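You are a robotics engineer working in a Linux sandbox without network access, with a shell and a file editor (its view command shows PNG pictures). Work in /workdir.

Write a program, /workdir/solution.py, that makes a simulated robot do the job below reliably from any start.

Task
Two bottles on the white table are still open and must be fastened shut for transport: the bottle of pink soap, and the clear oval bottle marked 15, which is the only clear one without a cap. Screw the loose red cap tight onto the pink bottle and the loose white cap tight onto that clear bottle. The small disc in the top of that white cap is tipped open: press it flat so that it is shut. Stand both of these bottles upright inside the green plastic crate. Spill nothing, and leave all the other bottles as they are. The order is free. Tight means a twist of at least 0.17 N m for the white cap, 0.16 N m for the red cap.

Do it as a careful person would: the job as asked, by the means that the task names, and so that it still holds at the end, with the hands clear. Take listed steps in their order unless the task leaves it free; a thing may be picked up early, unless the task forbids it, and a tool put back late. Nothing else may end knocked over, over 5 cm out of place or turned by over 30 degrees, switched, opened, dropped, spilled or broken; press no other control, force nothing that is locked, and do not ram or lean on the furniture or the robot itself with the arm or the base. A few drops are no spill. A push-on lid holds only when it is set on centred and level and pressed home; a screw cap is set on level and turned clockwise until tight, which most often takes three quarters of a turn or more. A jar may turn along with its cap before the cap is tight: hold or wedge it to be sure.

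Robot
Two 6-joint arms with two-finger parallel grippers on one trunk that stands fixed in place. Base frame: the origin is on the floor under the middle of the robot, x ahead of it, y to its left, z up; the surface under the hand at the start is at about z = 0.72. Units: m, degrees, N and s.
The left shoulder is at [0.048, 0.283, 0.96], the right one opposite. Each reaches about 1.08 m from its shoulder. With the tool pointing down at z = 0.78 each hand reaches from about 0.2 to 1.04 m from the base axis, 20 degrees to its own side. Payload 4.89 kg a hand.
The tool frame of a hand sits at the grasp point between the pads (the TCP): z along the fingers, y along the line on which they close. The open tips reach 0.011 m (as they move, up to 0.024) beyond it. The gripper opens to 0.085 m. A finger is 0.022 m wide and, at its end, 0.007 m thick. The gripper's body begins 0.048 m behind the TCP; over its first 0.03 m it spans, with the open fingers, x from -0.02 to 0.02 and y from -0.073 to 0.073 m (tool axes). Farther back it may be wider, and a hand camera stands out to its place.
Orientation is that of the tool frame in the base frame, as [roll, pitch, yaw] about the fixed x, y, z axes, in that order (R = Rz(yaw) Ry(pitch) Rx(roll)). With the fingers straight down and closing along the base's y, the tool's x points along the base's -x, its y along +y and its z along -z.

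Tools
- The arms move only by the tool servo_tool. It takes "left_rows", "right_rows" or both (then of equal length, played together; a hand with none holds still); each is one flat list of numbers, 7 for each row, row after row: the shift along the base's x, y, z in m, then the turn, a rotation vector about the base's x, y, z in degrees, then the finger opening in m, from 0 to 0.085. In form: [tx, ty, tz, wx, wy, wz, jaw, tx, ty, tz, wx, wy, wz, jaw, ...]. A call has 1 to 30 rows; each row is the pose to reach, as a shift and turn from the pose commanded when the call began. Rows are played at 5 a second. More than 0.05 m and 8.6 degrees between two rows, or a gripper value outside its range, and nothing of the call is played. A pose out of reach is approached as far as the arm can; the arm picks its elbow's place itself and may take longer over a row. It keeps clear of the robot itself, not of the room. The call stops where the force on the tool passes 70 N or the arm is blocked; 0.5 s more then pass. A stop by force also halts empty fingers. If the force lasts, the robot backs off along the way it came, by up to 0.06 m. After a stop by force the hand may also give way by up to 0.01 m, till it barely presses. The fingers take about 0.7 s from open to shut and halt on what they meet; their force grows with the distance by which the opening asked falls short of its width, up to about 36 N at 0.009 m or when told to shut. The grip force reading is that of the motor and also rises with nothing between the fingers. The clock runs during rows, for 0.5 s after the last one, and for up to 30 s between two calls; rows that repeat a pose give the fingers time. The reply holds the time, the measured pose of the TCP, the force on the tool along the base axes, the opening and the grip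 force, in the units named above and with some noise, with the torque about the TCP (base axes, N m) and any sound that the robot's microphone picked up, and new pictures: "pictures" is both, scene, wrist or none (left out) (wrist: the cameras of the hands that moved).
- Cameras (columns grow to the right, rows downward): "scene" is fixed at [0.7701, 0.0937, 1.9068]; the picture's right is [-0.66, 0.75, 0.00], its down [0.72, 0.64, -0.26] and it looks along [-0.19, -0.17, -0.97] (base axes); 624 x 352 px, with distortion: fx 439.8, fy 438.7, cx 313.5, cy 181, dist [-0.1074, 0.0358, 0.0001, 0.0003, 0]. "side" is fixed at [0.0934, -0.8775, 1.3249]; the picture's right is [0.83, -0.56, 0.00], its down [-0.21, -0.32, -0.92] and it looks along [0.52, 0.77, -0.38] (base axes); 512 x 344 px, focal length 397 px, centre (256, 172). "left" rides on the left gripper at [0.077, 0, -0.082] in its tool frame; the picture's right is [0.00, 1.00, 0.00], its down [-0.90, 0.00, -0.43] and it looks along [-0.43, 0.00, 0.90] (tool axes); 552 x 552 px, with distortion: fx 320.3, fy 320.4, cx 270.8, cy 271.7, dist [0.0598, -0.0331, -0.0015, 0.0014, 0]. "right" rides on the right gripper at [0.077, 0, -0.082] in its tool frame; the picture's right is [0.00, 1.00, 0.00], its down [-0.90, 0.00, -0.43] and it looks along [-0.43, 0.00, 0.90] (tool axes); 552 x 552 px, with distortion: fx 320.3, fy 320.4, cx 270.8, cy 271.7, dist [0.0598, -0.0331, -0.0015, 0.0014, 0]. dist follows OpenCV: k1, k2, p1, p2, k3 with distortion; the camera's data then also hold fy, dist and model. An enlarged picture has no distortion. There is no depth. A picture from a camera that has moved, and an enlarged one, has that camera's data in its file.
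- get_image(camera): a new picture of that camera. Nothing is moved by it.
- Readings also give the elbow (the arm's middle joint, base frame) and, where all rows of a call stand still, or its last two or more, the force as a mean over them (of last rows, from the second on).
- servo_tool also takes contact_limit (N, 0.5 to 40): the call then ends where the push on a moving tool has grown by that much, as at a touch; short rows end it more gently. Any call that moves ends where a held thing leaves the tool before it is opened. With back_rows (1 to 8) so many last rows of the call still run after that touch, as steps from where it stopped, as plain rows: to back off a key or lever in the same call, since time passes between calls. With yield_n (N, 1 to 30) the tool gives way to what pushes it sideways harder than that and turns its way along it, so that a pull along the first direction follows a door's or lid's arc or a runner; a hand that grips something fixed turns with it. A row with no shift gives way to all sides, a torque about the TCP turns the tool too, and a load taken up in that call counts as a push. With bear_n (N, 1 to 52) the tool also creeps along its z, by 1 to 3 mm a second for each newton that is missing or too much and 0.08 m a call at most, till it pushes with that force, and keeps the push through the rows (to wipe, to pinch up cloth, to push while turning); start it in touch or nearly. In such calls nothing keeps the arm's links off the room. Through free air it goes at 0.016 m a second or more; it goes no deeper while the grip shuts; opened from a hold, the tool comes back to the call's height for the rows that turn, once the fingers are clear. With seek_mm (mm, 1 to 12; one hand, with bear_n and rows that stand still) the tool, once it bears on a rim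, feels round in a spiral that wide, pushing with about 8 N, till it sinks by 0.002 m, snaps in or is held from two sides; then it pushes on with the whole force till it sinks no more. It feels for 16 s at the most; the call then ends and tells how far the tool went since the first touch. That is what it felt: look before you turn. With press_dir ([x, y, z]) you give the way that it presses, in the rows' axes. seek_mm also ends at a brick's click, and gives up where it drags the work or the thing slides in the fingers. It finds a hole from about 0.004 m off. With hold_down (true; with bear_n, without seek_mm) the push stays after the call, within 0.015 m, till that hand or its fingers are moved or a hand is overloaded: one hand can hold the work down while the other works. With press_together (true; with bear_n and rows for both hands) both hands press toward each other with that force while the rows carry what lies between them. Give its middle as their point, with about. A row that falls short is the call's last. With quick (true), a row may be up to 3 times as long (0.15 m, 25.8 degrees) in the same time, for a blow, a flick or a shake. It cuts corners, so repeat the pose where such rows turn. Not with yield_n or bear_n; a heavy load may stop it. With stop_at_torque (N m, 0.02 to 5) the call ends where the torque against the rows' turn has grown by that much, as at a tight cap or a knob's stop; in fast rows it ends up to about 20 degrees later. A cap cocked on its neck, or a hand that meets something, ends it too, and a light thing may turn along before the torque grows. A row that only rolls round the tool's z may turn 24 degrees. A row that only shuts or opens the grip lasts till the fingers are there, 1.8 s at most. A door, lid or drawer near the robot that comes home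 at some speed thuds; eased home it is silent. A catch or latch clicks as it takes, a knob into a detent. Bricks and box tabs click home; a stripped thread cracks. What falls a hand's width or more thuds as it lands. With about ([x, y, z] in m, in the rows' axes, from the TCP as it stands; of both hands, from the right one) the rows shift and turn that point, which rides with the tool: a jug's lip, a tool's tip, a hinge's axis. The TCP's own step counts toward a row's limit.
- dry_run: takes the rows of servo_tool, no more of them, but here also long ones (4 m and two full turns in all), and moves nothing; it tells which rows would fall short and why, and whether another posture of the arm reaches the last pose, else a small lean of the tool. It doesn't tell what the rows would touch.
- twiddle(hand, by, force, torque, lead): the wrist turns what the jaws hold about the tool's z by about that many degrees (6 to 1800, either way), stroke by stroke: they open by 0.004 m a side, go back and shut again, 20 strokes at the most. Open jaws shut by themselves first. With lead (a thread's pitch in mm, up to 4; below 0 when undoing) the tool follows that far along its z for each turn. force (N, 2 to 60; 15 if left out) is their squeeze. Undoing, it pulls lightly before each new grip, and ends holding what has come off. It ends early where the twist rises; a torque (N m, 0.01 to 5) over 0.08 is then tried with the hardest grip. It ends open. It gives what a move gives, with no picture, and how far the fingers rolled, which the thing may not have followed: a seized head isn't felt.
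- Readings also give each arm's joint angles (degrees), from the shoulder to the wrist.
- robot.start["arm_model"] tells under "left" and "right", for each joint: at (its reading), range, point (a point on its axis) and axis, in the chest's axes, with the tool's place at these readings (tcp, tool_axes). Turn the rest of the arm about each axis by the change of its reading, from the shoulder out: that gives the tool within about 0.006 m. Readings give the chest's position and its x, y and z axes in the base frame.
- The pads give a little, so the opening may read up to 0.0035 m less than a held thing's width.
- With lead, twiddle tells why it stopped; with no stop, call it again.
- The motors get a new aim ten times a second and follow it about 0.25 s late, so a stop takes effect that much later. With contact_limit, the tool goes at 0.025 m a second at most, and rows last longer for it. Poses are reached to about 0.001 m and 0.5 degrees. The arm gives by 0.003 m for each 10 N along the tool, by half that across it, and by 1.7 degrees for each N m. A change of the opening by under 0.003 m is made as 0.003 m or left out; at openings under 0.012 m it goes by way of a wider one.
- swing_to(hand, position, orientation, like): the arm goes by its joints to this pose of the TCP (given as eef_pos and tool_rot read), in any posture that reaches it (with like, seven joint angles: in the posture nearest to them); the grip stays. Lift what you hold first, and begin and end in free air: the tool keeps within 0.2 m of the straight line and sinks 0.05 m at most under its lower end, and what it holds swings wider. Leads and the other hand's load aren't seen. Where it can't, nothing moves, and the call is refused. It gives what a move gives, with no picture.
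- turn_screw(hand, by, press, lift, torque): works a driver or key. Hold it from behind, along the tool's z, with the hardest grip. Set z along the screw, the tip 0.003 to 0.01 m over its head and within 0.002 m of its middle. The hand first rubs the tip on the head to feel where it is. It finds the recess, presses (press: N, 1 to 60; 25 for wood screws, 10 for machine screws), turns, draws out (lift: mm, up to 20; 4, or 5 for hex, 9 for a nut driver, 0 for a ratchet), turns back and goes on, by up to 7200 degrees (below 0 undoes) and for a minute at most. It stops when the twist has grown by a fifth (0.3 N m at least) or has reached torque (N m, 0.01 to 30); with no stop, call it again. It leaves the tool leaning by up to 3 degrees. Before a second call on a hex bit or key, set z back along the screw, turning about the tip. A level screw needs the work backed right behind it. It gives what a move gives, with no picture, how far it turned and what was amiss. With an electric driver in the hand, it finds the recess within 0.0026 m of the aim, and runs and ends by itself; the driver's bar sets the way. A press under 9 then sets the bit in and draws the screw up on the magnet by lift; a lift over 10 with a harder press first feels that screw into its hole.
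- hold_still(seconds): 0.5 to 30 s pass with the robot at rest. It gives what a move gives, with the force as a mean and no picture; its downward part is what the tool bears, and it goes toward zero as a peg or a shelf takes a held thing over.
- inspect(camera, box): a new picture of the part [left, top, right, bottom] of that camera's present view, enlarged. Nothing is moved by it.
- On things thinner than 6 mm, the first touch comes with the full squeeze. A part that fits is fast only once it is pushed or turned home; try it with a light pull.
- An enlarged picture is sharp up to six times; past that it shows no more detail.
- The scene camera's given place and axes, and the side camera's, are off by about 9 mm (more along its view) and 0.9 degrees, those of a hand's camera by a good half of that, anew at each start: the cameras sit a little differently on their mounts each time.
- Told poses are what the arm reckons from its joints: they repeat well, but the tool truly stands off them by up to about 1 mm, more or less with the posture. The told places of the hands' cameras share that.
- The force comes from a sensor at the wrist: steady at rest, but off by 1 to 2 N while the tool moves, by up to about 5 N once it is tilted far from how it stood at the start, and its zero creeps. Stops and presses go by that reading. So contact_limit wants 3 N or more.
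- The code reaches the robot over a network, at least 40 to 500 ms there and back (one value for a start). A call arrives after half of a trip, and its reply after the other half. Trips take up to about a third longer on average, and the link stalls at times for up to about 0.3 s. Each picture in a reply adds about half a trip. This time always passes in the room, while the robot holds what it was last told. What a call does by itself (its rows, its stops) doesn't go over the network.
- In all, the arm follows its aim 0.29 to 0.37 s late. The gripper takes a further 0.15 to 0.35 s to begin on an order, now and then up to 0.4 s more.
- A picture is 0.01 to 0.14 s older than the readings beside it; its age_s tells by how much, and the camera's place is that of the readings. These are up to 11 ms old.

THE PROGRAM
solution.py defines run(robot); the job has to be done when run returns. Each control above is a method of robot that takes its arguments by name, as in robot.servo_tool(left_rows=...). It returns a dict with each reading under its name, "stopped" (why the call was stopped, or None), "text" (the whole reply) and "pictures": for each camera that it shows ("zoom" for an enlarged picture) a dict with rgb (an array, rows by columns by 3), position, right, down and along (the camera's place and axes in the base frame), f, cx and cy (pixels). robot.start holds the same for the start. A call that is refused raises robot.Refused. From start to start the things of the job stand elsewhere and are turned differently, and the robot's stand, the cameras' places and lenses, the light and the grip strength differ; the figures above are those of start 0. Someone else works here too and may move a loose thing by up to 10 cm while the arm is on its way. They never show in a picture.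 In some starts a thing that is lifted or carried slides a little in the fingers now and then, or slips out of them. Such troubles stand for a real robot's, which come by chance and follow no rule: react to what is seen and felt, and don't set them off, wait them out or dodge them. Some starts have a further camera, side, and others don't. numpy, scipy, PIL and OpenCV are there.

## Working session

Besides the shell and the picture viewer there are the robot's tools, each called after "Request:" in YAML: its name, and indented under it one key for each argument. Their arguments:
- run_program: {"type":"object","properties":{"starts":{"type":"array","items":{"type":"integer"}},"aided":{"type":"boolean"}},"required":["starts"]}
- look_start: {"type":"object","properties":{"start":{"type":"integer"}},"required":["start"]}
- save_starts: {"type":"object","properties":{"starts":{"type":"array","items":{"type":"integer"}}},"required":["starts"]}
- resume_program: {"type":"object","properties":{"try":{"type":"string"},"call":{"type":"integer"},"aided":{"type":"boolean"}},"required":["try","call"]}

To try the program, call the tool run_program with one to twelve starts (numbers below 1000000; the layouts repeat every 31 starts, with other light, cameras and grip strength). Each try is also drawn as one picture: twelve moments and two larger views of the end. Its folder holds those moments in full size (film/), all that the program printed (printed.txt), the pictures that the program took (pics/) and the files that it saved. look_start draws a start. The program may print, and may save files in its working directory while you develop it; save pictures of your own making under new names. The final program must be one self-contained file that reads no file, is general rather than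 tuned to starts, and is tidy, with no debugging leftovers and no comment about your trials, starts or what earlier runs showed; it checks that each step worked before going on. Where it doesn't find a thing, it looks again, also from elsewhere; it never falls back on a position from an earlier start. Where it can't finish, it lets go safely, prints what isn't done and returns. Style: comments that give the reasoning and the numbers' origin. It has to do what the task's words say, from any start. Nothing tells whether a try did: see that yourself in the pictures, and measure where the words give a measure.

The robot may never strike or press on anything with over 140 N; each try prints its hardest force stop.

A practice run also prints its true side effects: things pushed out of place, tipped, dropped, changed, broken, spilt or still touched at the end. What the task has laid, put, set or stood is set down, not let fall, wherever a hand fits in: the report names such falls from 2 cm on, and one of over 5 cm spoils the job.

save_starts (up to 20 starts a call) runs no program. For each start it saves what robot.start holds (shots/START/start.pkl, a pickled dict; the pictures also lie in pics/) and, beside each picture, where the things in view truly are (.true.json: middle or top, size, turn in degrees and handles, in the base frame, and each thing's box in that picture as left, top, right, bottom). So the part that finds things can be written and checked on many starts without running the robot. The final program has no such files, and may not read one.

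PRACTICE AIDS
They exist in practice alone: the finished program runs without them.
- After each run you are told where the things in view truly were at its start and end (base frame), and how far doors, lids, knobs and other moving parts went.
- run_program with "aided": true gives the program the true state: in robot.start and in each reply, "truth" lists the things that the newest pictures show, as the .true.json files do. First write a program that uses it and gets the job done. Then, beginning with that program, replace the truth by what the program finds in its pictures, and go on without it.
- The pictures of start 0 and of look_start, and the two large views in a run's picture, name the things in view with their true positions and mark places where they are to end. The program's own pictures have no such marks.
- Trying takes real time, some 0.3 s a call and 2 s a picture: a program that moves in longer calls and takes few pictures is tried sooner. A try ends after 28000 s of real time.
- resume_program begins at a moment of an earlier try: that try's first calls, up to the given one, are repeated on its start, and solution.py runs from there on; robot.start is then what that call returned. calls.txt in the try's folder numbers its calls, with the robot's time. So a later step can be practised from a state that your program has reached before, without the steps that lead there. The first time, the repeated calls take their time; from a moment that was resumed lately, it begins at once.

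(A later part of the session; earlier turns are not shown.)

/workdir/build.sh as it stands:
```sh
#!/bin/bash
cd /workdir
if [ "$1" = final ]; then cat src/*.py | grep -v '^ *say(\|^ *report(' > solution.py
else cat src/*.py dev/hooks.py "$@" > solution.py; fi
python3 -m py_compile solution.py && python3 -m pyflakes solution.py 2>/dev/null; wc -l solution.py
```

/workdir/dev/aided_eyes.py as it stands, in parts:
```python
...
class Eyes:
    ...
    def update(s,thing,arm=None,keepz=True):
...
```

Request:
run_program:
  starts: [25,26,113]
  aided: true

```text
start 25: the program did not end by itself; ended at 14520 s after 9130 calls; force stops 0; side effects: oil is still touched; picture: runs/026_start25/film.png
truly, at the start (base frame, m): pink soap bottle middle [0.537, 0.214, 0.792], turned -111.0 degrees; oil bottle middle [0.662, 0.4, 0.797], turned -116.0 degrees; first oil bottle press disc middle [0.45, 0.27, 0.745], turned to 22.0 degrees (shut 0.0, open 22.0); plastic crate middle [0.635, -0.28, 0.805], turned -77.0 degrees; red cap middle [0.46, 0.13, 0.73], turned -90.0 degrees
truly, at the end (base frame, m): pink soap bottle middle [0.539, 0.213, 0.792], turned 83.0 degrees; oil bottle middle [0.416, 0.245, 0.797], turned 95.0 degrees; first oil bottle press disc middle [0.416, 0.246, 0.882], turned to 0.7 degrees (shut 0.0, open 22.0); plastic crate middle [0.635, -0.28, 0.805], turned -77.0 degrees; white cap middle [0.416, 0.246, 0.868], turned 52.0 degrees; red cap middle [0.539, 0.213, 0.858], turned 43.0 degrees; maroon rag middle [0.817, 0.28, 0.731], its own corners [[0.777, 0.418, 0.721], [0.701, 0.193, 0.727], [0.876, 0.182, 0.724], [0.911, 0.33, 0.725]], 63% lying open
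truly, parts that move: first oil bottle press disc turns from 0 (shut) to 22 (open) degrees: 22 at the start, 0 to 22 on the way, 0.7 at the end; second oil bottle press disc turns from 0 (shut) to 22 (open) degrees: 0 at the start, 0 to 0 on the way, 0 at the end; near sanitiser bottle press disc turns from 0 (shut) to 22 (open) degrees: 14 at the start, 14 to 14 on the way, 14 at the end; fourth oil bottle press disc turns from 0 (shut) to 22 (open) degrees: 0 at the start, 0 to 0 on the way, 0 at the end; third oil bottle press disc turns from 0 (shut) to 22 (open) degrees: 0 at the start, 0 to 0 on the way, 0 at the end
 -0.17, -0.13, -0.11, -0.09, -0.07, -0.04, -0.04, -0.04, -0.03, -0.04]
oval bottle undo [-0.31, -0.31, -0.29, -0.26, -0.25, -0.22, -0.19, -0.17, -0.14, -0.11, -0.08, -0.06, -0.04, -0.03, -0.03, -0.02]
oval bottle undo [-0.31, -0.31, -0.3, -0.26, -0.23, -0.21, -0.19, -0.15, -0.13, -0.11, -0.08, -0.06, -0.04, -0.05, -0.05, -0.05]
oval bottle undo [-0.33, -0.29, -0.29, -0.27, -0.22, -0.21, -0.17, -0.15, -0.13, -0.1, -0.08, -0.05, -0.06, -0.07, -0.06, -0.06]
oval bottle undo [-0.32, -0.32, -0.3, -0.26, -0.24, -0.22, -0.19, -0.16, -0.14, -0.11, -0.08, -0.05, -0.02, -0.03, -0.03, -0.02]
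oval bottle undo [-0.32, -0.3, -0.28, -0.24, -0.23, -0.19, -0.15, -0.13, -0.12, -0.1, -0.06, -0.02, -0.04, -0.05, -0.04, -0.03]
oval bottle undo [-0.32, -0.29, -0.27, -0.24, -0.22, -0.21, -0.17, -0.15, -0.12, -0.08, -0.08, -0.04, -0.04, -0.03, -0.05, -0.03]
Starting over from a fresh look: the pink bottle does not stand in the crate.
   t 12861.7 pic 898 ['work']
oval bottle undo [-0.3, -0.29, -0.27, -0.25, -0.22, -0.2, -0.18, -0.09, -0.12, -0.1, -0.07, -0.04, -0.02, -0.03, -0.02, -0.04]
oval bottle undo [-0.31, -0.29, -0.26, -0.22, -0.22, -0.18, -0.16, -0.12, -0.09, -0.08, -0.06, -0.03, -0.03, -0.02, -0.02, -0.03]
oval bottle undo [-0.31, -0.28, -0.26, -0.25, -0.22, -0.18, -0.15, -0.11, -0.11, -0.06, -0.05, -0.03, -0.03, -0.03, -0.04, -0.02]
oval bottle undo [-0.31, -0.28, -0.27, -0.25, -0.2, -0.19, -0.18, -0.15, -0.12, -0.09, -0.05, -0.02, -0.04, -0.04, -0.03, -0.05]
oval bottle undo [-0.31, -0.29, -0.29, -0.25, -0.22, -0.19, -0.16, -0.12, -0.12, -0.1, -0.06, -0.04, -0.01, -0.04, -0.03, -0.03]
oval bottle undo [-0.31, -0.28, -0.27, -0.24, -0.23, -0.19, -0.17, -0.13, -0.12, -0.07, -0.06, -0.05, -0.03, -0.03, -0.03, -0.04]
oval bottle undo [-0.3, -0.29, -0.26, -0.23, -0.2, -0.17, -0.15, -0.13, -0.1, -0.08, -0.04, -0.02, -0.02, -0.03, -0.03, -0.05]
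oval bottle undo [-0.32, -0.3, -0.29, -0.26, -0.23, -0.21, -0.2, -0.17, -0.14, -0.11, -0.08, -0.07, -0.03, -0.03, -0.04, -0.05]
oval bottle undo [-0.29, -0.26, -0.24, -0.22, -0.2, -0.17, -0.14, -0.11, -0.08, -0.05, -0.02, -0.01, -0.03, -0.02, -0.02, -0.01]
oval bottle undo [-0.31, -0.31, -0.29, -0.27, -0.23, -0.21, -0.19, -0.17, -0.14, -0.11, -0.09, -0.04, -0.05, -0.02, -0.04, -0.02]
oval bottle undo [-0.32, -0.3, -0.27, -0.23, -0.23, -0.19, -0.16, -0.14, -0.11, -0.07, -0.06, -0.02, -0.03, -0.03, -0.05, -0.06]
oval bottle undo [-0.3, -0.29, -0.26, -0.24, -0.21, -0.19, -0.15, -0.15, -0.1, -0.06, -0.04, -0.02, -0.03, -0.03, -0.02, -0.01]

start 26: the program did not end by itself; ended at 15057 s after 9903 calls; force stops 0; side effects: oil is still touched; picture: runs/026_start26/film.png
truly, at the start (base frame, m): pink soap bottle middle [0.544, 0.011, 0.792], turned -166.0 degrees; oil bottle middle [0.584, 0.322, 0.797], turned 122.0 degrees; first oil bottle press disc middle [0.5, 0.22, 0.745], turned to 22.0 degrees (shut 0.0, open 22.0); plastic crate middle [0.725, -0.352, 0.805], turned 93.0 degrees; white cap middle [0.5, 0.22, 0.731], turned -90.0 degrees
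truly, at the end (base frame, m): pink soap bottle middle [0.542, 0.01, 0.792], turned 25.0 degrees; oil bottle middle [0.472, 0.23, 0.797], turned -95.0 degrees; first oil bottle press disc middle [0.472, 0.23, 0.882], turned to 0.0 degrees (shut 0.0, open 22.0); plastic crate middle [0.725, -0.352, 0.805], turned 93.0 degrees; white cap middle [0.472, 0.23, 0.868], turned -20.0 degrees; red cap middle [0.542, 0.01, 0.858], turned 25.0 degrees; maroon rag middle [0.867, 0.229, 0.731], its own corners [[0.827, 0.368, 0.721], [0.751, 0.143, 0.727], [0.926, 0.132, 0.724], [0.961, 0.28, 0.725]], 63% lying open
truly, parts that move: first oil bottle press disc turns from 0 (shut) to 22 (open) degrees: 22 at the start, 0 to 22 on the way, 0 at the end; near sanitiser bottle press disc turns from 0 (shut) to 22 (open) degrees: 14 at the start, 14 to 14 on the way, 14 at the end
22, -0.21, -0.17, -0.15, -0.12, -0.1, -0.08, -0.06, -0.04, -0.03, -0.03]
oval bottle undo [-0.32, -0.31, -0.27, -0.25, -0.23, -0.21, -0.16, -0.13, -0.12, -0.09, -0.07, -0.02, -0.04, -0.02, 0.01, -0.03]
oval bottle undo [-0.29, -0.25, -0.24, -0.2, -0.19, -0.16, -0.13, -0.09, -0.07, -0.05, -0.03, -0.02, -0.02, -0.03, -0.01, -0.02]
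oval bottle undo [-0.31, -0.32, -0.31, -0.25, -0.26, -0.24, -0.2, -0.17, -0.16, -0.13, -0.11, -0.07, -0.04, -0.03, -0.04, -0.05]
oval bottle undo [-0.3, -0.27, -0.25, -0.22, -0.21, -0.18, -0.15, -0.14, -0.11, -0.08, -0.04, -0.02, -0.02, -0.01, -0.01, -0.01]
oval bottle undo [-0.31, -0.28, -0.27, -0.25, -0.22, -0.2, -0.18, -0.15, -0.12, -0.09, -0.07, -0.04, -0.03, -0.04, -0.03, -0.04]
oval bottle undo [-0.32, -0.32, -0.3, -0.27, -0.25, -0.22, -0.19, -0.16, -0.14, -0.11, -0.09, -0.06, -0.04, -0.04, -0.04, -0.05]
oval bottle undo [-0.32, -0.31, -0.3, -0.27, -0.26, -0.22, -0.2, -0.16, -0.13, -0.1, -0.08, -0.06, -0.03, -0.03, -0.03, -0.03]
oval bottle undo [-0.31, -0.29, -0.26, -0.23, -0.22, -0.18, -0.17, -0.13, -0.1, -0.09, -0.06, -0.03, -0.03, -0.03, -0.02, -0.02]
oval bottle undo [-0.31, -0.29, -0.28, -0.26, -0.22, -0.2, -0.16, -0.14, -0.12, -0.09, -0.07, -0.04, -0.03, -0.04, -0.02, -0.02]
oval bottle undo [-0.28, -0.29, -0.29, -0.25, -0.25, -0.23, -0.21, -0.17, -0.15, -0.13, -0.09, -0.08, -0.05, -0.05, -0.05, -0.04]
oval bottle undo [-0.32, -0.29, -0.26, -0.22, -0.21, -0.18, -0.16, -0.15, -0.12, -0.08, -0.05, -0.04, -0.02, -0.02, -0.02, -0.02]
Starting over from a fresh look: the pink bottle does not stand in the crate.
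   t 14126.5 pic 1028 ['work']
oval bottle undo [-0.29, -0.29, -0.26, -0.23, -0.2, -0.19, -0.16, -0.15, -0.12, -0.1, -0.06, -0.03, -0.01, -0.02, -0.01, -0.03]
oval bottle undo [-0.31, -0.31, -0.29, -0.27, -0.22, -0.21, -0.18, -0.16, -0.13, -0.11, -0.08, -0.05, -0.03, -0.02, -0.03, -0.03]
oval bottle undo [-0.3, -0.27, -0.25, -0.21, -0.2, -0.16, -0.15, -0.12, -0.09, -0.06, -0.05, -0.03, -0.03, -0.04, -0.02, -0.03]
oval bottle undo [-0.32, -0.31, -0.29, -0.26, -0.24, -0.21, -0.19, -0.15, -0.13, -0.1, -0.09, -0.05, -0.03, -0.02, -0.02, -0.03]
oval bottle undo [-0.31, -0.3, -0.29, -0.26, -0.24, -0.21, -0.19, -0.16, -0.14, -0.12, -0.09, -0.06, -0.03, -0.03, -0.03, -0.03]
oval bottle undo [-0.31, -0.29, -0.26, -0.24, -0.21, -0.19, -0.16, -0.13, -0.11, -0.08, -0.06, -0.03, 0.0, -0.04, -0.03, -0.04]
oval bottle undo [-0.31, -0.3, -0.26, -0.25, -0.23, -0.2, -0.19, -0.15, -0.12, -0.1, -0.07, -0.04, -0.03, -0.03, -0.03, -0.03]

start 113: the program did not end by itself; ended at 14714 s after 8823 calls; force stops 0; side effects: oil is still touched; picture: runs/026_start113/film.png
truly, at the start (base frame, m): pink soap bottle middle [0.564, 0.121, 0.792], turned -13.0 degrees; oil bottle middle [0.661, 0.379, 0.797], turned -72.0 degrees; first oil bottle press disc middle [0.45, 0.17, 0.745], turned to 22.0 degrees (shut 0.0, open 22.0); plastic crate middle [0.531, -0.386, 0.805], turned -164.0 degrees
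truly, at the end (base frame, m): pink soap bottle middle [0.567, 0.117, 0.792], turned 177.0 degrees; oil bottle middle [0.53, 0.206, 0.797], turned 95.0 degrees; first oil bottle press disc middle [0.531, 0.206, 0.882], turned to 17.3 degrees (shut 0.0, open 22.0); plastic crate middle [0.531, -0.386, 0.805], turned -164.0 degrees; white cap middle [0.531, 0.206, 0.868], turned 12.0 degrees; red cap middle [0.567, 0.117, 0.858], turned 42.0 degrees; maroon rag middle [0.817, 0.18, 0.731], its own corners [[0.777, 0.318, 0.721], [0.701, 0.093, 0.727], [0.876, 0.082, 0.724], [0.911, 0.23, 0.725]], 63% lying open; blue marker cap middle [0.87, 0.36, 0.731], turned -109.0 degrees; blue marker middle [0.924, 0.34, 0.729], turned -109.0 degrees; masking tape roll middle [0.889, -0.021, 0.729], turned -70.0 degrees; sanitiser bottle middle [0.962, 0.272, 0.797], turned -52.0 degrees; white cap middle [0.962, 0.272, 0.868], turned -52.0 degrees; near sanitiser bottle press disc middle [0.961, 0.272, 0.882], turned to 14.0 degrees (shut 0.0, open 22.0)
truly, parts that move: first oil bottle press disc turns from 0 (shut) to 22 (open) degrees: 22 at the start, -0 to 22 on the way, 17.3 at the end; second oil bottle press disc turns from 0 (shut) to 22 (open) degrees: 0 at the start, 0 to 0 on the way, 0 at the end; near sanitiser bottle press disc turns from 0 (shut) to 22 (open) degrees: 14 at the start, 14 to 14 on the way, 14 at the end; third oil bottle press disc turns from 0 (shut) to 22 (open) degrees: 0 at the start, 0 to 0 on the way, 0 at the end; fourth oil bottle press disc turns from 0 (shut) to 22 (open) degrees: 0 at the start, 0 to 0 on the way, 0 at the end
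esh look: the pink bottle does not stand in the crate.
   t 12007.6 pic 799 ['work']
oval bottle undo [-0.32, -0.28, -0.27, -0.22, -0.2, -0.18, -0.15, -0.12, -0.09, -0.07, -0.04, 0.0, -0.01, -0.02, -0.04, -0.02]
oval bottle undo [-0.3, -0.28, -0.25, -0.23, -0.21, -0.17, -0.15, -0.12, -0.11, -0.08, -0.04, -0.01, -0.01, -0.01, -0.02, -0.01]
oval bottle undo [-0.3, -0.29, -0.27, -0.25, -0.23, -0.19, -0.18, -0.16, -0.11, -0.08, -0.08, -0.06, -0.02, 0.0, -0.02, -0.03]
oval bottle undo [-0.31, -0.27, -0.25, -0.23, -0.2, -0.19, -0.15, -0.13, -0.08, -0.06, -0.04, -0.02, -0.01, 0.0, -0.01, 0.02]
oval bottle undo [-0.29, -0.28, -0.26, -0.21, -0.19, -0.16, -0.14, -0.12, -0.08, -0.07, -0.04, -0.02, -0.02, 0.01, 0.0, -0.02]
oval bottle undo [-0.3, -0.32, -0.32, -0.29, -0.26, -0.25, -0.21, -0.18, -0.17, -0.12, -0.08, -0.07, -0.05, -0.03, -0.01, -0.01]
oval bottle undo [-0.33, -0.31, -0.27, -0.25, -0.21, -0.2, -0.16, -0.17, -0.13, -0.1, -0.06, -0.04, -0.03, -0.03, -0.02, -0.04]
oval bottle undo [-0.31, -0.3, -0.29, -0.26, -0.21, -0.21, -0.17, -0.16, -0.12, -0.1, -0.09, -0.05, -0.04, -0.05, -0.02, -0.04]
oval bottle undo [-0.33, -0.3, -0.29, -0.24, -0.24, -0.19, -0.18, -0.15, -0.1, -0.07, -0.04, -0.03, -0.05, -0.04, -0.05, 0.0]
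oval bottle undo [-0.32, -0.31, -0.25, -0.25, -0.24, -0.21, -0.17, -0.14, -0.12, -0.11, -0.07, -0.05, -0.02, -0.03, -0.03, -0.01]
oval bottle undo [-0.33, -0.31, -0.29, -0.27, -0.25, -0.23, -0.21, -0.15, -0.14, -0.13, -0.11, -0.08, -0.05, -0.02, -0.03, -0.04]
oval bottle undo [-0.31, -0.31, -0.26, -0.25, -0.21, -0.2, -0.16, -0.15, -0.13, -0.08, -0.06, -0.05, -0.04, -0.05, -0.05, -0.05]
oval bottle undo [-0.29, -0.3, -0.31, -0.28, -0.24, -0.21, -0.18, -0.17, -0.16, -0.14, -0.08, -0.08, -0.03, -0.03, -0.03, -0.02]
oval bottle undo [-0.32, -0.32, -0.28, -0.25, -0.22, -0.18, -0.19, -0.15, -0.12, -0.09, -0.05, -0.02, -0.04, -0.04, -0.04, -0.05]
Starting over from a fresh look: the pink bottle does not stand in the crate.
   t 14054.5 pic 930 ['work']
oval bottle undo [-0.3, -0.29, -0.27, -0.24, -0.2, -0.2, -0.15, -0.14, -0.11, -0.08, -0.05, -0.03, 0.0, -0.01, -0.02, -0.02]
oval bottle undo [-0.31, -0.24, -0.24, -0.22, -0.19, -0.16, -0.15, -0.12, -0.09, -0.04, -0.03, -0.03, -0.03, -0.02, -0.02, -0.02]
oval bottle undo [-0.27, -0.24, -0.2, -0.18, -0.17, -0.14, -0.12, -0.09, -0.07, -0.04, -0.03, -0.03, -0.04, -0.04, -0.02, -0.04]
oval bottle undo [-0.3, -0.26, -0.26, -0.24, -0.2, -0.19, -0.16, -0.13, -0.09, -0.08, -0.05, -0.01, -0.02, -0.03, -0.04, -0.02]
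```

```bash
cd /workdir; ./build.sh; du -sh runs; df -h /workdir | tail -1; for s in 25 26 113; do grep -c undo runs/026_start$s/printed.txt; grep -v undo runs/026_start$s/printed.txt | grep -v "^   t" | sort | uniq -c; head -2 runs/026_start$s/printed.txt; done
```

```text
1439 solution.py
4.8G	runs
/dev/vda        252G  6.4G   75G   8% /
106
      7 Starting over from a fresh look: the pink bottle does not stand in the crate.
oval bottle undo [-0.31, -0.31, -0.3, -0.27, -0.23, -0.22, -0.18, -0.16, -0.13, -0.11, -0.08, -0.06, -0.05, -0.04, -0.05, -0.04]
oval bottle undo [-0.32, -0.31, -0.28, -0.27, -0.24, -0.2, -0.2, -0.14, -0.14, -0.12, -0.08, -0.06, -0.03, -0.03, -0.03, -0.03]
115
      8 Starting over from a fresh look: the pink bottle does not stand in the crate.
oval bottle undo [-0.31, -0.31, -0.31, -0.28, -0.26, -0.23, -0.21, -0.17, -0.16, -0.13, -0.11, -0.08, -0.06, -0.03, -0.01, -0.04]
oval bottle undo [-0.31, -0.3, -0.28, -0.26, -0.22, -0.2, -0.17, -0.15, -0.13, -0.1, -0.08, -0.05, -0.03, -0.03, -0.03, -0.02]
98
      7 Starting over from a fresh look: the pink bottle does not stand in the crate.
oval bottle undo [-0.3, -0.28, -0.29, -0.25, -0.23, -0.2, -0.17, -0.13, -0.1, -0.07, -0.06, -0.04, -0.02, -0.02, -0.03, -0.03]
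oval bottle undo [-0.31, -0.3, -0.28, -0.25, -0.23, -0.22, -0.18, -0.15, -0.14, -0.13, -0.08, -0.06, -0.04, -0.01, 0.0, -0.03]
```

View /workdir/runs/026_start113/film.png

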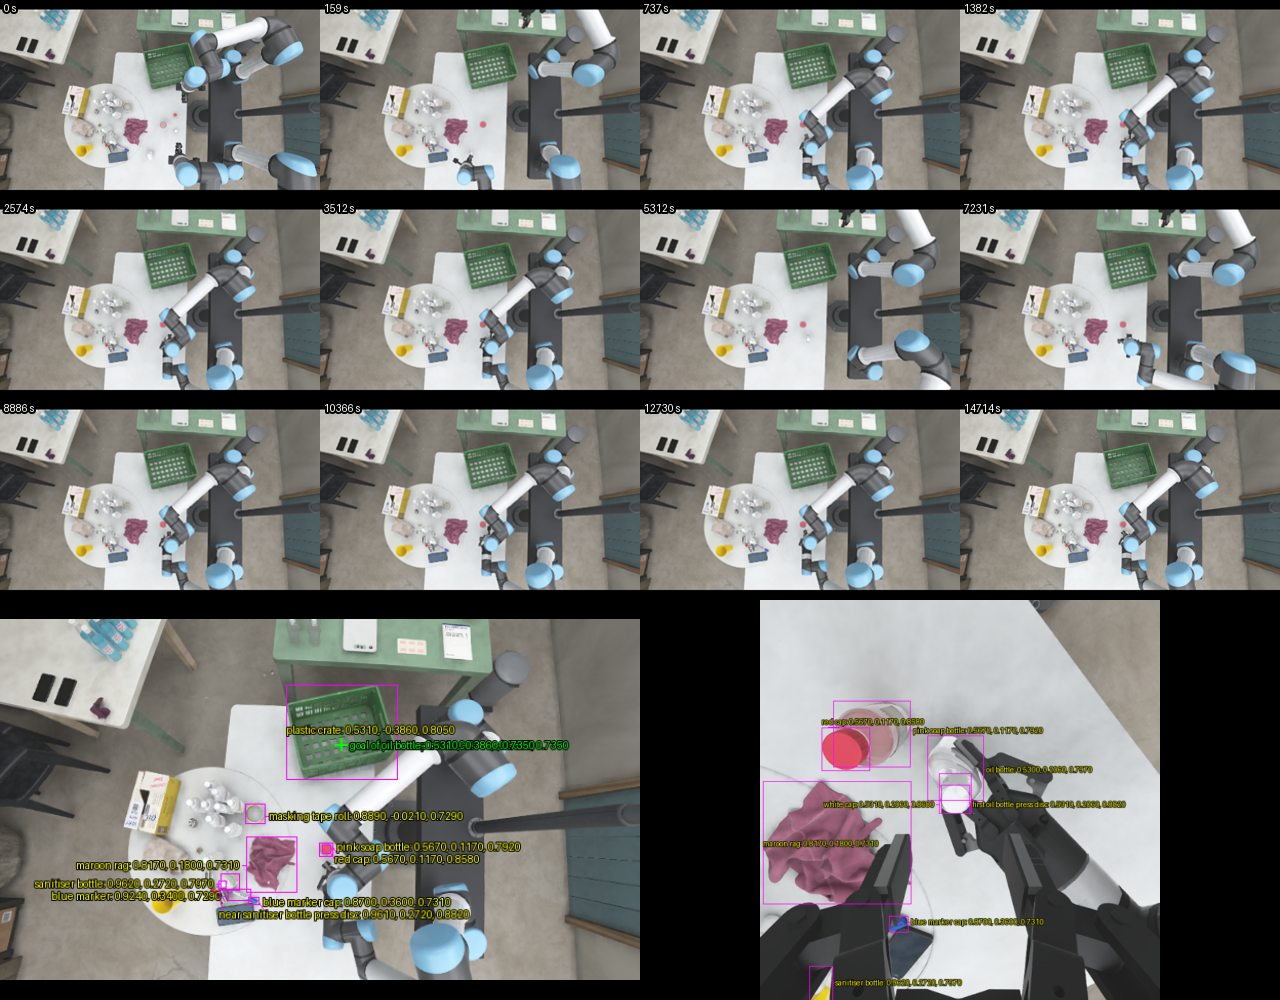

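```bash
cd /workdir/runs/026_start113; ls; tail -32 calls.txt | cut -c1-100 | tr '\n' ';'; ls pics | tail -12; ls pics | wc -l
```

```text
calls.txt
film
film.png
pics
printed.txt
solution.py
8792 14655.5 s servo_tool;8793 14658.0 s servo_tool;8794 14659.8 s servo_tool;8795 14660.0 s inspect;8796 14661.9 s servo_tool;8797 14664.1 s servo_tool;8798 14666.2 s servo_tool;8799 14668.3 s servo_tool;8800 14673.5 s servo_tool;8801 14678.4 s servo_tool;8802 14680.4 s servo_tool;8803 14681.5 s servo_tool;8804 14684.3 s servo_tool;8805 14686.3 s servo_tool;8806 14688.0 s servo_tool;8807 14689.2 s servo_tool;8808 14690.5 s servo_tool;8809 14691.9 s servo_tool;8810 14692.9 s servo_tool;8811 14694.8 s servo_tool;8812 14695.8 s servo_tool;8813 14698.4 s servo_tool;8814 14700.4 s servo_tool;8815 14702.3 s servo_tool;8816 14703.5 s servo_tool;8817 14704.8 s servo_tool;8818 14706.2 s servo_tool;8819 14708.1 s servo_tool;8820 14709.1 s servo_tool;8821 14710.9 s servo_tool;8822 14711.2 s inspect;8823 14713.6 s servo_tool;922_zoom.json
922_zoom.png
945_zoom.json
945_zoom.png
966_zoom.json
966_zoom.png
967_zoom.json
967_zoom.png
971_zoom.json
971_zoom.png
998_zoom.json
998_zoom.png
1964
```

```bash
cd /workdir/dev; cat > t26.py <<'E'
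import glob,cv2,numpy as np,re,sys
run=sys.argv[1]; F=sorted(glob.glob(f'/workdir/runs/{run}/pics/*_zoom.png'),key=lambda f:int(re.findall(r'(\d+)_zoom',f)[0]))
F=F[eval(sys.argv[2])]; ims=[]
for f in F:
    im=cv2.resize(cv2.imread(f),(240,240)); cv2.putText(im,re.findall(r'(\d+)_zoom',f)[0],(3,15),0,0.5,(0,0,255),1); ims.append(im)
while len(ims)%8: ims.append(ims[0]*0)
cv2.imwrite('m1.png',np.vstack([np.hstack(ims[k:k+8]) for k in range(0,len(ims),8)]))
E
python3 t26.py 026_start113 "slice(-32,None)"; python3 - <<'E'
import re,collections
for s in (25,26,113):
    L=[l.split() for l in open(f'/workdir/runs/026_start{s}/calls.txt')]
    idx=[int(l[0]) for l in L if l[-1]=='inspect']
    g=[b-a for a,b in zip(idx,idx[1:])]
    print(s,sorted(collections.Counter(g).items()))
E
```

```text
25 [(1, 109), (2, 318), (3, 129), (4, 115), (5, 8), (6, 4), (7, 1), (8, 2), (10, 3), (15, 1), (18, 7), (19, 37), (20, 57), (21, 5), (23, 106), (27, 104), (28, 1), (31, 1)]
26 [(1, 118), (2, 349), (3, 140), (4, 124), (5, 10), (6, 4), (7, 2), (8, 2), (10, 2), (15, 2), (18, 1), (19, 50), (20, 62), (21, 1), (23, 115), (25, 1), (27, 114), (31, 1)]
113 [(1, 101), (2, 320), (3, 119), (4, 102), (5, 13), (6, 4), (8, 4), (10, 4), (15, 6), (18, 5), (19, 45), (20, 41), (21, 4), (23, 107), (24, 2), (25, 1), (27, 98), (31, 1)]
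```

View /workdir/dev/m1.png

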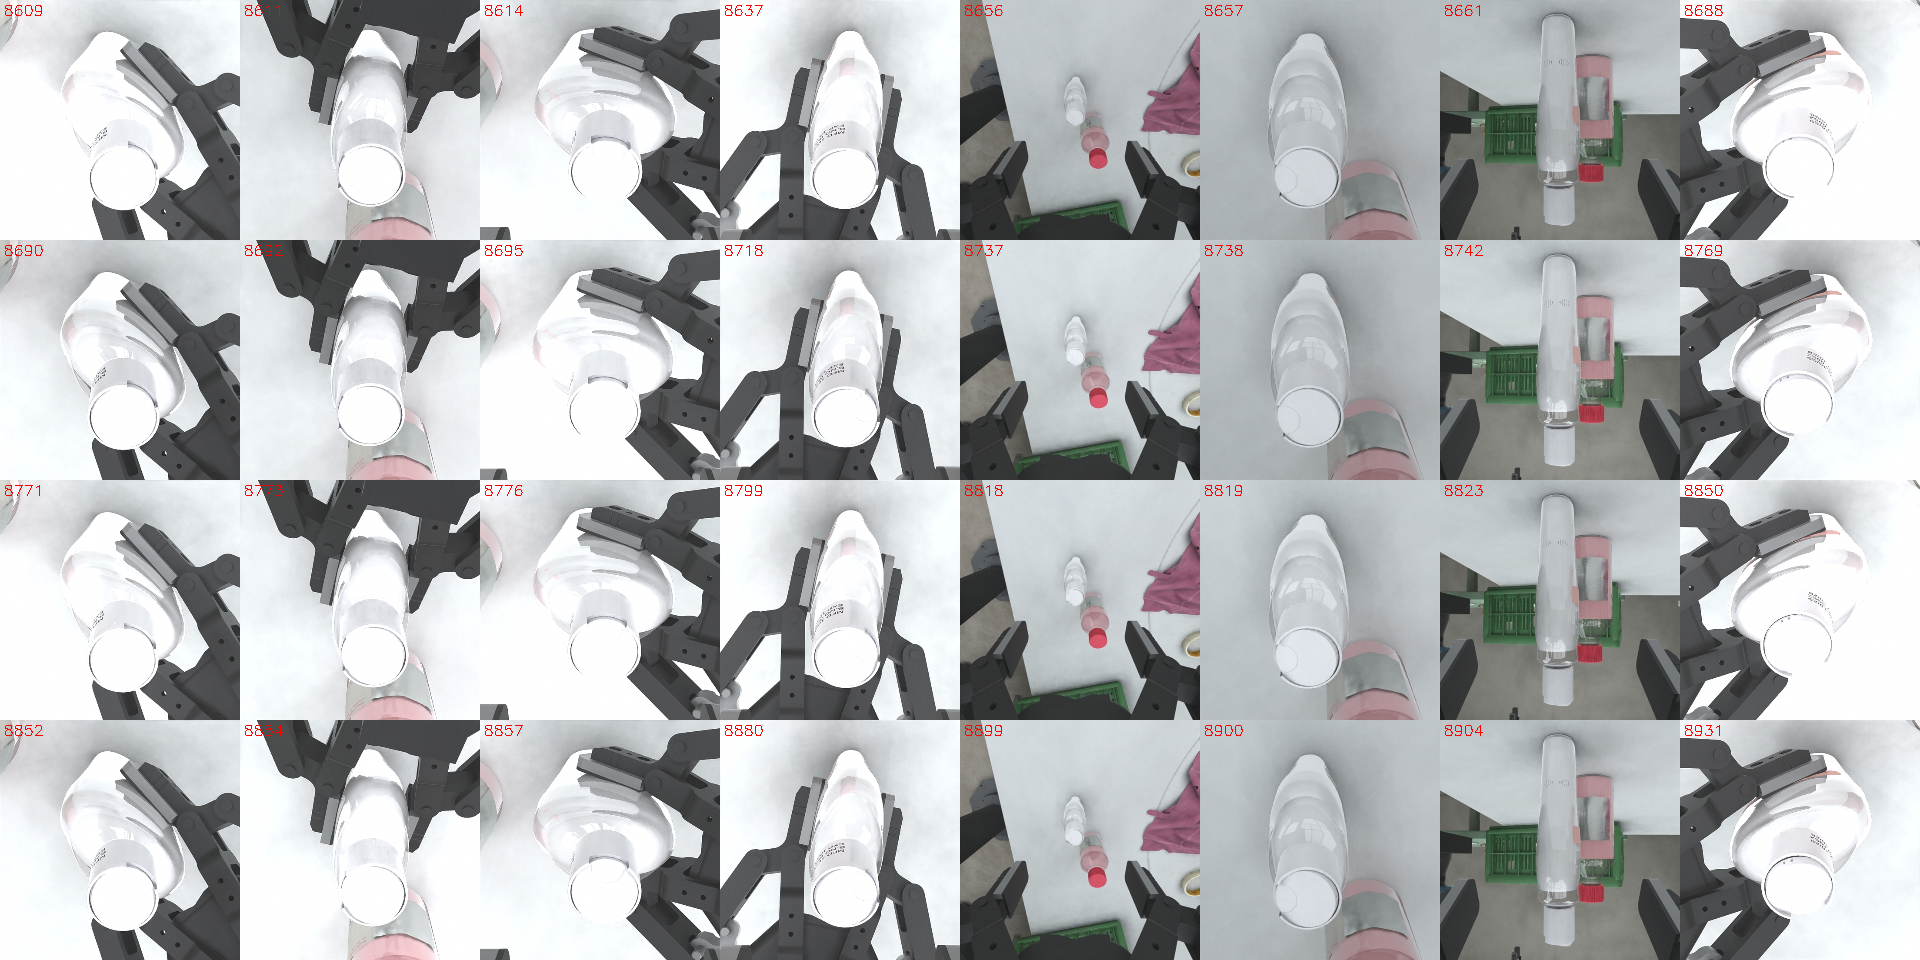

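```bash
cd /workdir; rm -rf runs/026_start25/pics runs/026_start26/pics; grep -n -B6 -A2 "### .*press" runs/023_start113/trace.txt | head -12 | cut -c1-220; cat > solution.py <<'E'
import numpy as np
from scipy.spatial.transform import Rotation as R
def run(robot):
    S=dict(robot.start); jaw=[0.0]
    def play(rows,**k):
        S.update(robot.servo_tool(right_rows=[float(x) for r in rows for x in (*r,jaw[0])],**k)); return S
    def disc():
        r=robot.get_image(camera='right'); d=[t for t in r['truth'] if t['name']=='first oil bottle press disc']
        if not d:
            r=robot.get_image(camera='left'); d=[t for t in r['truth'] if t['name']=='first oil bottle press disc']
        return d[0]
    def goto(p,yaw=None,step=0.02,**k):
        d=np.array(p)-S['right_eef_pos']; w=np.zeros(3)
        if yaw is not None: w=(R.from_euler('xyz',[180,0,yaw+180],degrees=True)*R.from_euler('xyz',S['right_tool_rot'],degrees=True).inv()).as_rotvec(degrees=True)
        n=int(max(np.linalg.norm(d)/step,np.linalg.norm(w)/8)+1)
        return play([np.r_[d,w]*(i+1)/n for i in range(n)],**k)
    d=disc(); print(d)
    up=np.array(d['handles'][0])-d['pivot']; ax=np.array(d['axis']); u=np.cross([0,0,1.],ax); u*=np.sign(u@up); u/=np.linalg.norm(u)
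    b=np.degrees(np.arctan2(u[1],u[0])); z0=0.884+0.024
    def yaw(t): return (b+t+90)%180-90
    def press(off,t,j,force=44):
        jaw[0]=j; c=np.array(d['pivot'])+off/1000*u
        goto([c[0],c[1],z0+0.012],yaw(t)); play([np.zeros(6)]*3); goto([c[0],c[1],z0+0.008]); goto([c[0],c[1],z0-0.008],step=0.003,contact_limit=4)
        z1=S['right_eef_pos'][2]; play([np.zeros(6)]*6,bear_n=force); p=np.array(S['right_eef_pos']); w=S['right_gripper_width']
        goto(p+[0,0,0.03]); a=disc()
        return a['now'],round(1000*(p-a['pivot'])@u,1),round(1000*(z1-z0),1),round(1000*(p[2]-z0),1),w
    for j,t in ((0,90),(0,0),(0.012,90),(0.012,0)):
        print('jaw',j,'narrow side along the tip direction' if t else 'wide side along it')
        print(' open',press(-11,90,0.0,30))
        for off in (-4,-2,0,2): print('  ',off,press(off,t,j))
        for off in (-2,-4,-6): print('  again',off,press(off,t,j))
        d=disc()
E
```

```text
259-#168 270.2 right n2 [0.0, 0.0, 0.0, 0.0, 0.0, 0.0, 0.0] {} -> [0.5231, 0.2415, 0.9602] [-179.9, -0.2, -88.6] F[-0.4, 0.2, 0.1] T[-0.04, -0.07, 0.01] w0.0 []
260-#169 271.5 right n2 [0.0, -0.0001, -0.0302, 0.1975, 0.1048, -0.0072, 0.0] {} -> [0.5229, 0.2417, 0.9295] [-179.9, -0.2, -88.6] F[-0.3, 0.2, 1.1] T[-0.04, -0.05, 0.03] w0.0 []
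261-#170 273.3 right n5 [0.0, 0.0, 0.0, 0.1665, -0.3135, -90.9623, 0.0] {} -> [0.5229, 0.2418, 0.9296] [-179.9, 0.4, -179.6] F[-0.6, -0.2, 0.7] T[0.03, -0.1, 0.01] w0.0 []
262-#171 274.4 right n1 [0.0002, -0.0004, -0.0013, 0.0971, 0.4007, 0.0377, 0.0] {} -> [0.5226, 0.2408, 0.9285] [-179.9, -0.1, -179.5] F[0.0, 0.1, 0.9] T[-0.03, 0.0, 0.02] w0.0 []
263-#172 276.9 right n9 [0.0005, 0.0006, -0.0252, 0.1008, -0.0992, -0.0627, 0.0] {'contact_limit': 4} -> [0.5242, 0.2416, 0.9091] [-179.9, -0.1, -179.5] F[-0.3, -0.4, 2.5] T[-0.01, -0.13, 0.03] w0.0 ['heard: thud', "stop
264-#173 279.0 right n6 [0.0, 0.0, 0.0, 0.0, 0.0, 0.0, 0.0] {'bear_n': 44} -> [0.5244, 0.2421, 0.9086] [179.3, 0.6, -179.5] F[-3.9, -4.7, 42.4] T[-0.13, 0.07, 0.03] w0.0 []
265:###  279.0 press 0.8 0.3 [-3.9 -4.7 42.4]
266-#174 280.6 right n4 [-0.0013, -0.0007, 0.0397, -0.7049, 0.5942, -0.0663, 0.0] {} -> [0.5227, 0.2409, 0.9248] [-179.5, -0.4, 180.0] F[-0.7, 0.2, 0.1] T[-0.04, -0.1, -0.01] w0.0 []
267-#175 281.9 right n2 [0.0, 0.0, 0.0, 0.0, 0.0, 0.0, 0.0] {} -> [0.5228, 0.241, 0.9247] [-179.5, -0.4, 180.0] F[-0.7, 0.3, 0.2] T[-0.06, -0.09, -0.01] w0.0 []
--
269-#177 284.6 right n3 [0.0003, 0.0004, 0.0235, 0.5015, -0.3981, 0.4356, 0.0] {} -> [0.5229, 0.2409, 0.9481] [180.0, -0.4, -179.5] F[-0.4, -0.3, -0.1] T[0.03, -0.06, 0.0] w0.0 []
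270-#178 285.6 right n1 [0.0002, 0.0005, -0.0181, 0.0035, -0.4, 0.0127, 0.0] {} -> [0.523, 0.2418, 0.93] [180.0, 0.1, -179.5] F[-1.2, 0.3, 0.8] T[-0.03, -0.18, 0.04] w0.0 []
```

```bash
cd /workdir; ls; cat build.sh; wc -l src/*.py; cat solution.py | head -120
```

```text
__pycache__
build.sh
dev
pics
runs
shots
solution.py
src
src_old
start0
#!/bin/bash
cd /workdir
if [ "$1" = final ]; then cat src/*.py | grep -v '^ *say(\|^ *report(' > solution.py
else cat src/*.py dev/hooks.py "$@" > solution.py; fi
python3 -m py_compile solution.py && python3 -m pyflakes solution.py 2>/dev/null; wc -l solution.py
   88 src/10_head.py
  199 src/20_arm.py
  248 src/30_things.py
  231 src/40_vision.py
  202 src/45_eyes.py
  427 src/50_job.py
 1395 total
import numpy as np
from scipy.spatial.transform import Rotation as R
def run(robot):
    S=dict(robot.start); jaw=[0.0]
    def play(rows,**k):
        S.update(robot.servo_tool(right_rows=[float(x) for r in rows for x in (*r,jaw[0])],**k)); return S
    def disc():
        r=robot.get_image(camera='right'); d=[t for t in r['truth'] if t['name']=='first oil bottle press disc']
        if not d:
            r=robot.get_image(camera='left'); d=[t for t in r['truth'] if t['name']=='first oil bottle press disc']
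        return d[0]
    def goto(p,yaw=None,step=0.02,**k):
        d=np.array(p)-S['right_eef_pos']; w=np.zeros(3)
        if yaw is not None: w=(R.from_euler('xyz',[180,0,yaw+180],degrees=True)*R.from_euler('xyz',S['right_tool_rot'],degrees=True).inv()).as_rotvec(degrees=True)
        n=int(max(np.linalg.norm(d)/step,np.linalg.norm(w)/8)+1)
        return play([np.r_[d,w]*(i+1)/n for i in range(n)],**k)
    d=disc(); print(d)
    up=np.array(d['handles'][0])-d['pivot']; ax=np.array(d['axis']); u=np.cross([0,0,1.],ax); u*=np.sign(u@up); u/=np.linalg.norm(u)
    b=np.degrees(np.arctan2(u[1],u[0])); z0=0.884+0.024
    def yaw(t): return (b+t+90)%180-90
    def press(off,t,j,force=44):
        jaw[0]=j; c=np.array(d['pivot'])+off/1000*u
        goto([c[0],c[1],z0+0.012],yaw(t)); play([np.zeros(6)]*3); goto([c[0],c[1],z0+0.008]); goto([c[0],c[1],z0-0.008],step=0.003,contact_limit=4)
        z1=S['right_eef_pos'][2]; play([np.zeros(6)]*6,bear_n=force); p=np.array(S['right_eef_pos']); w=S['right_gripper_width']
        goto(p+[0,0,0.03]); a=disc()
        return a['now'],round(1000*(p-a['pivot'])@u,1),round(1000*(z1-z0),1),round(1000*(p[2]-z0),1),w
    for j,t in ((0,90),(0,0),(0.012,90),(0.012,0)):
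        print('jaw',j,'narrow side along the tip direction' if t else 'wide side along it')
        print(' open',press(-11,90,0.0,30))
        for off in (-4,-2,0,2): print('  ',off,press(off,t,j))
        for off in (-2,-4,-6): print('  again',off,press(off,t,j))
        d=disc()
```

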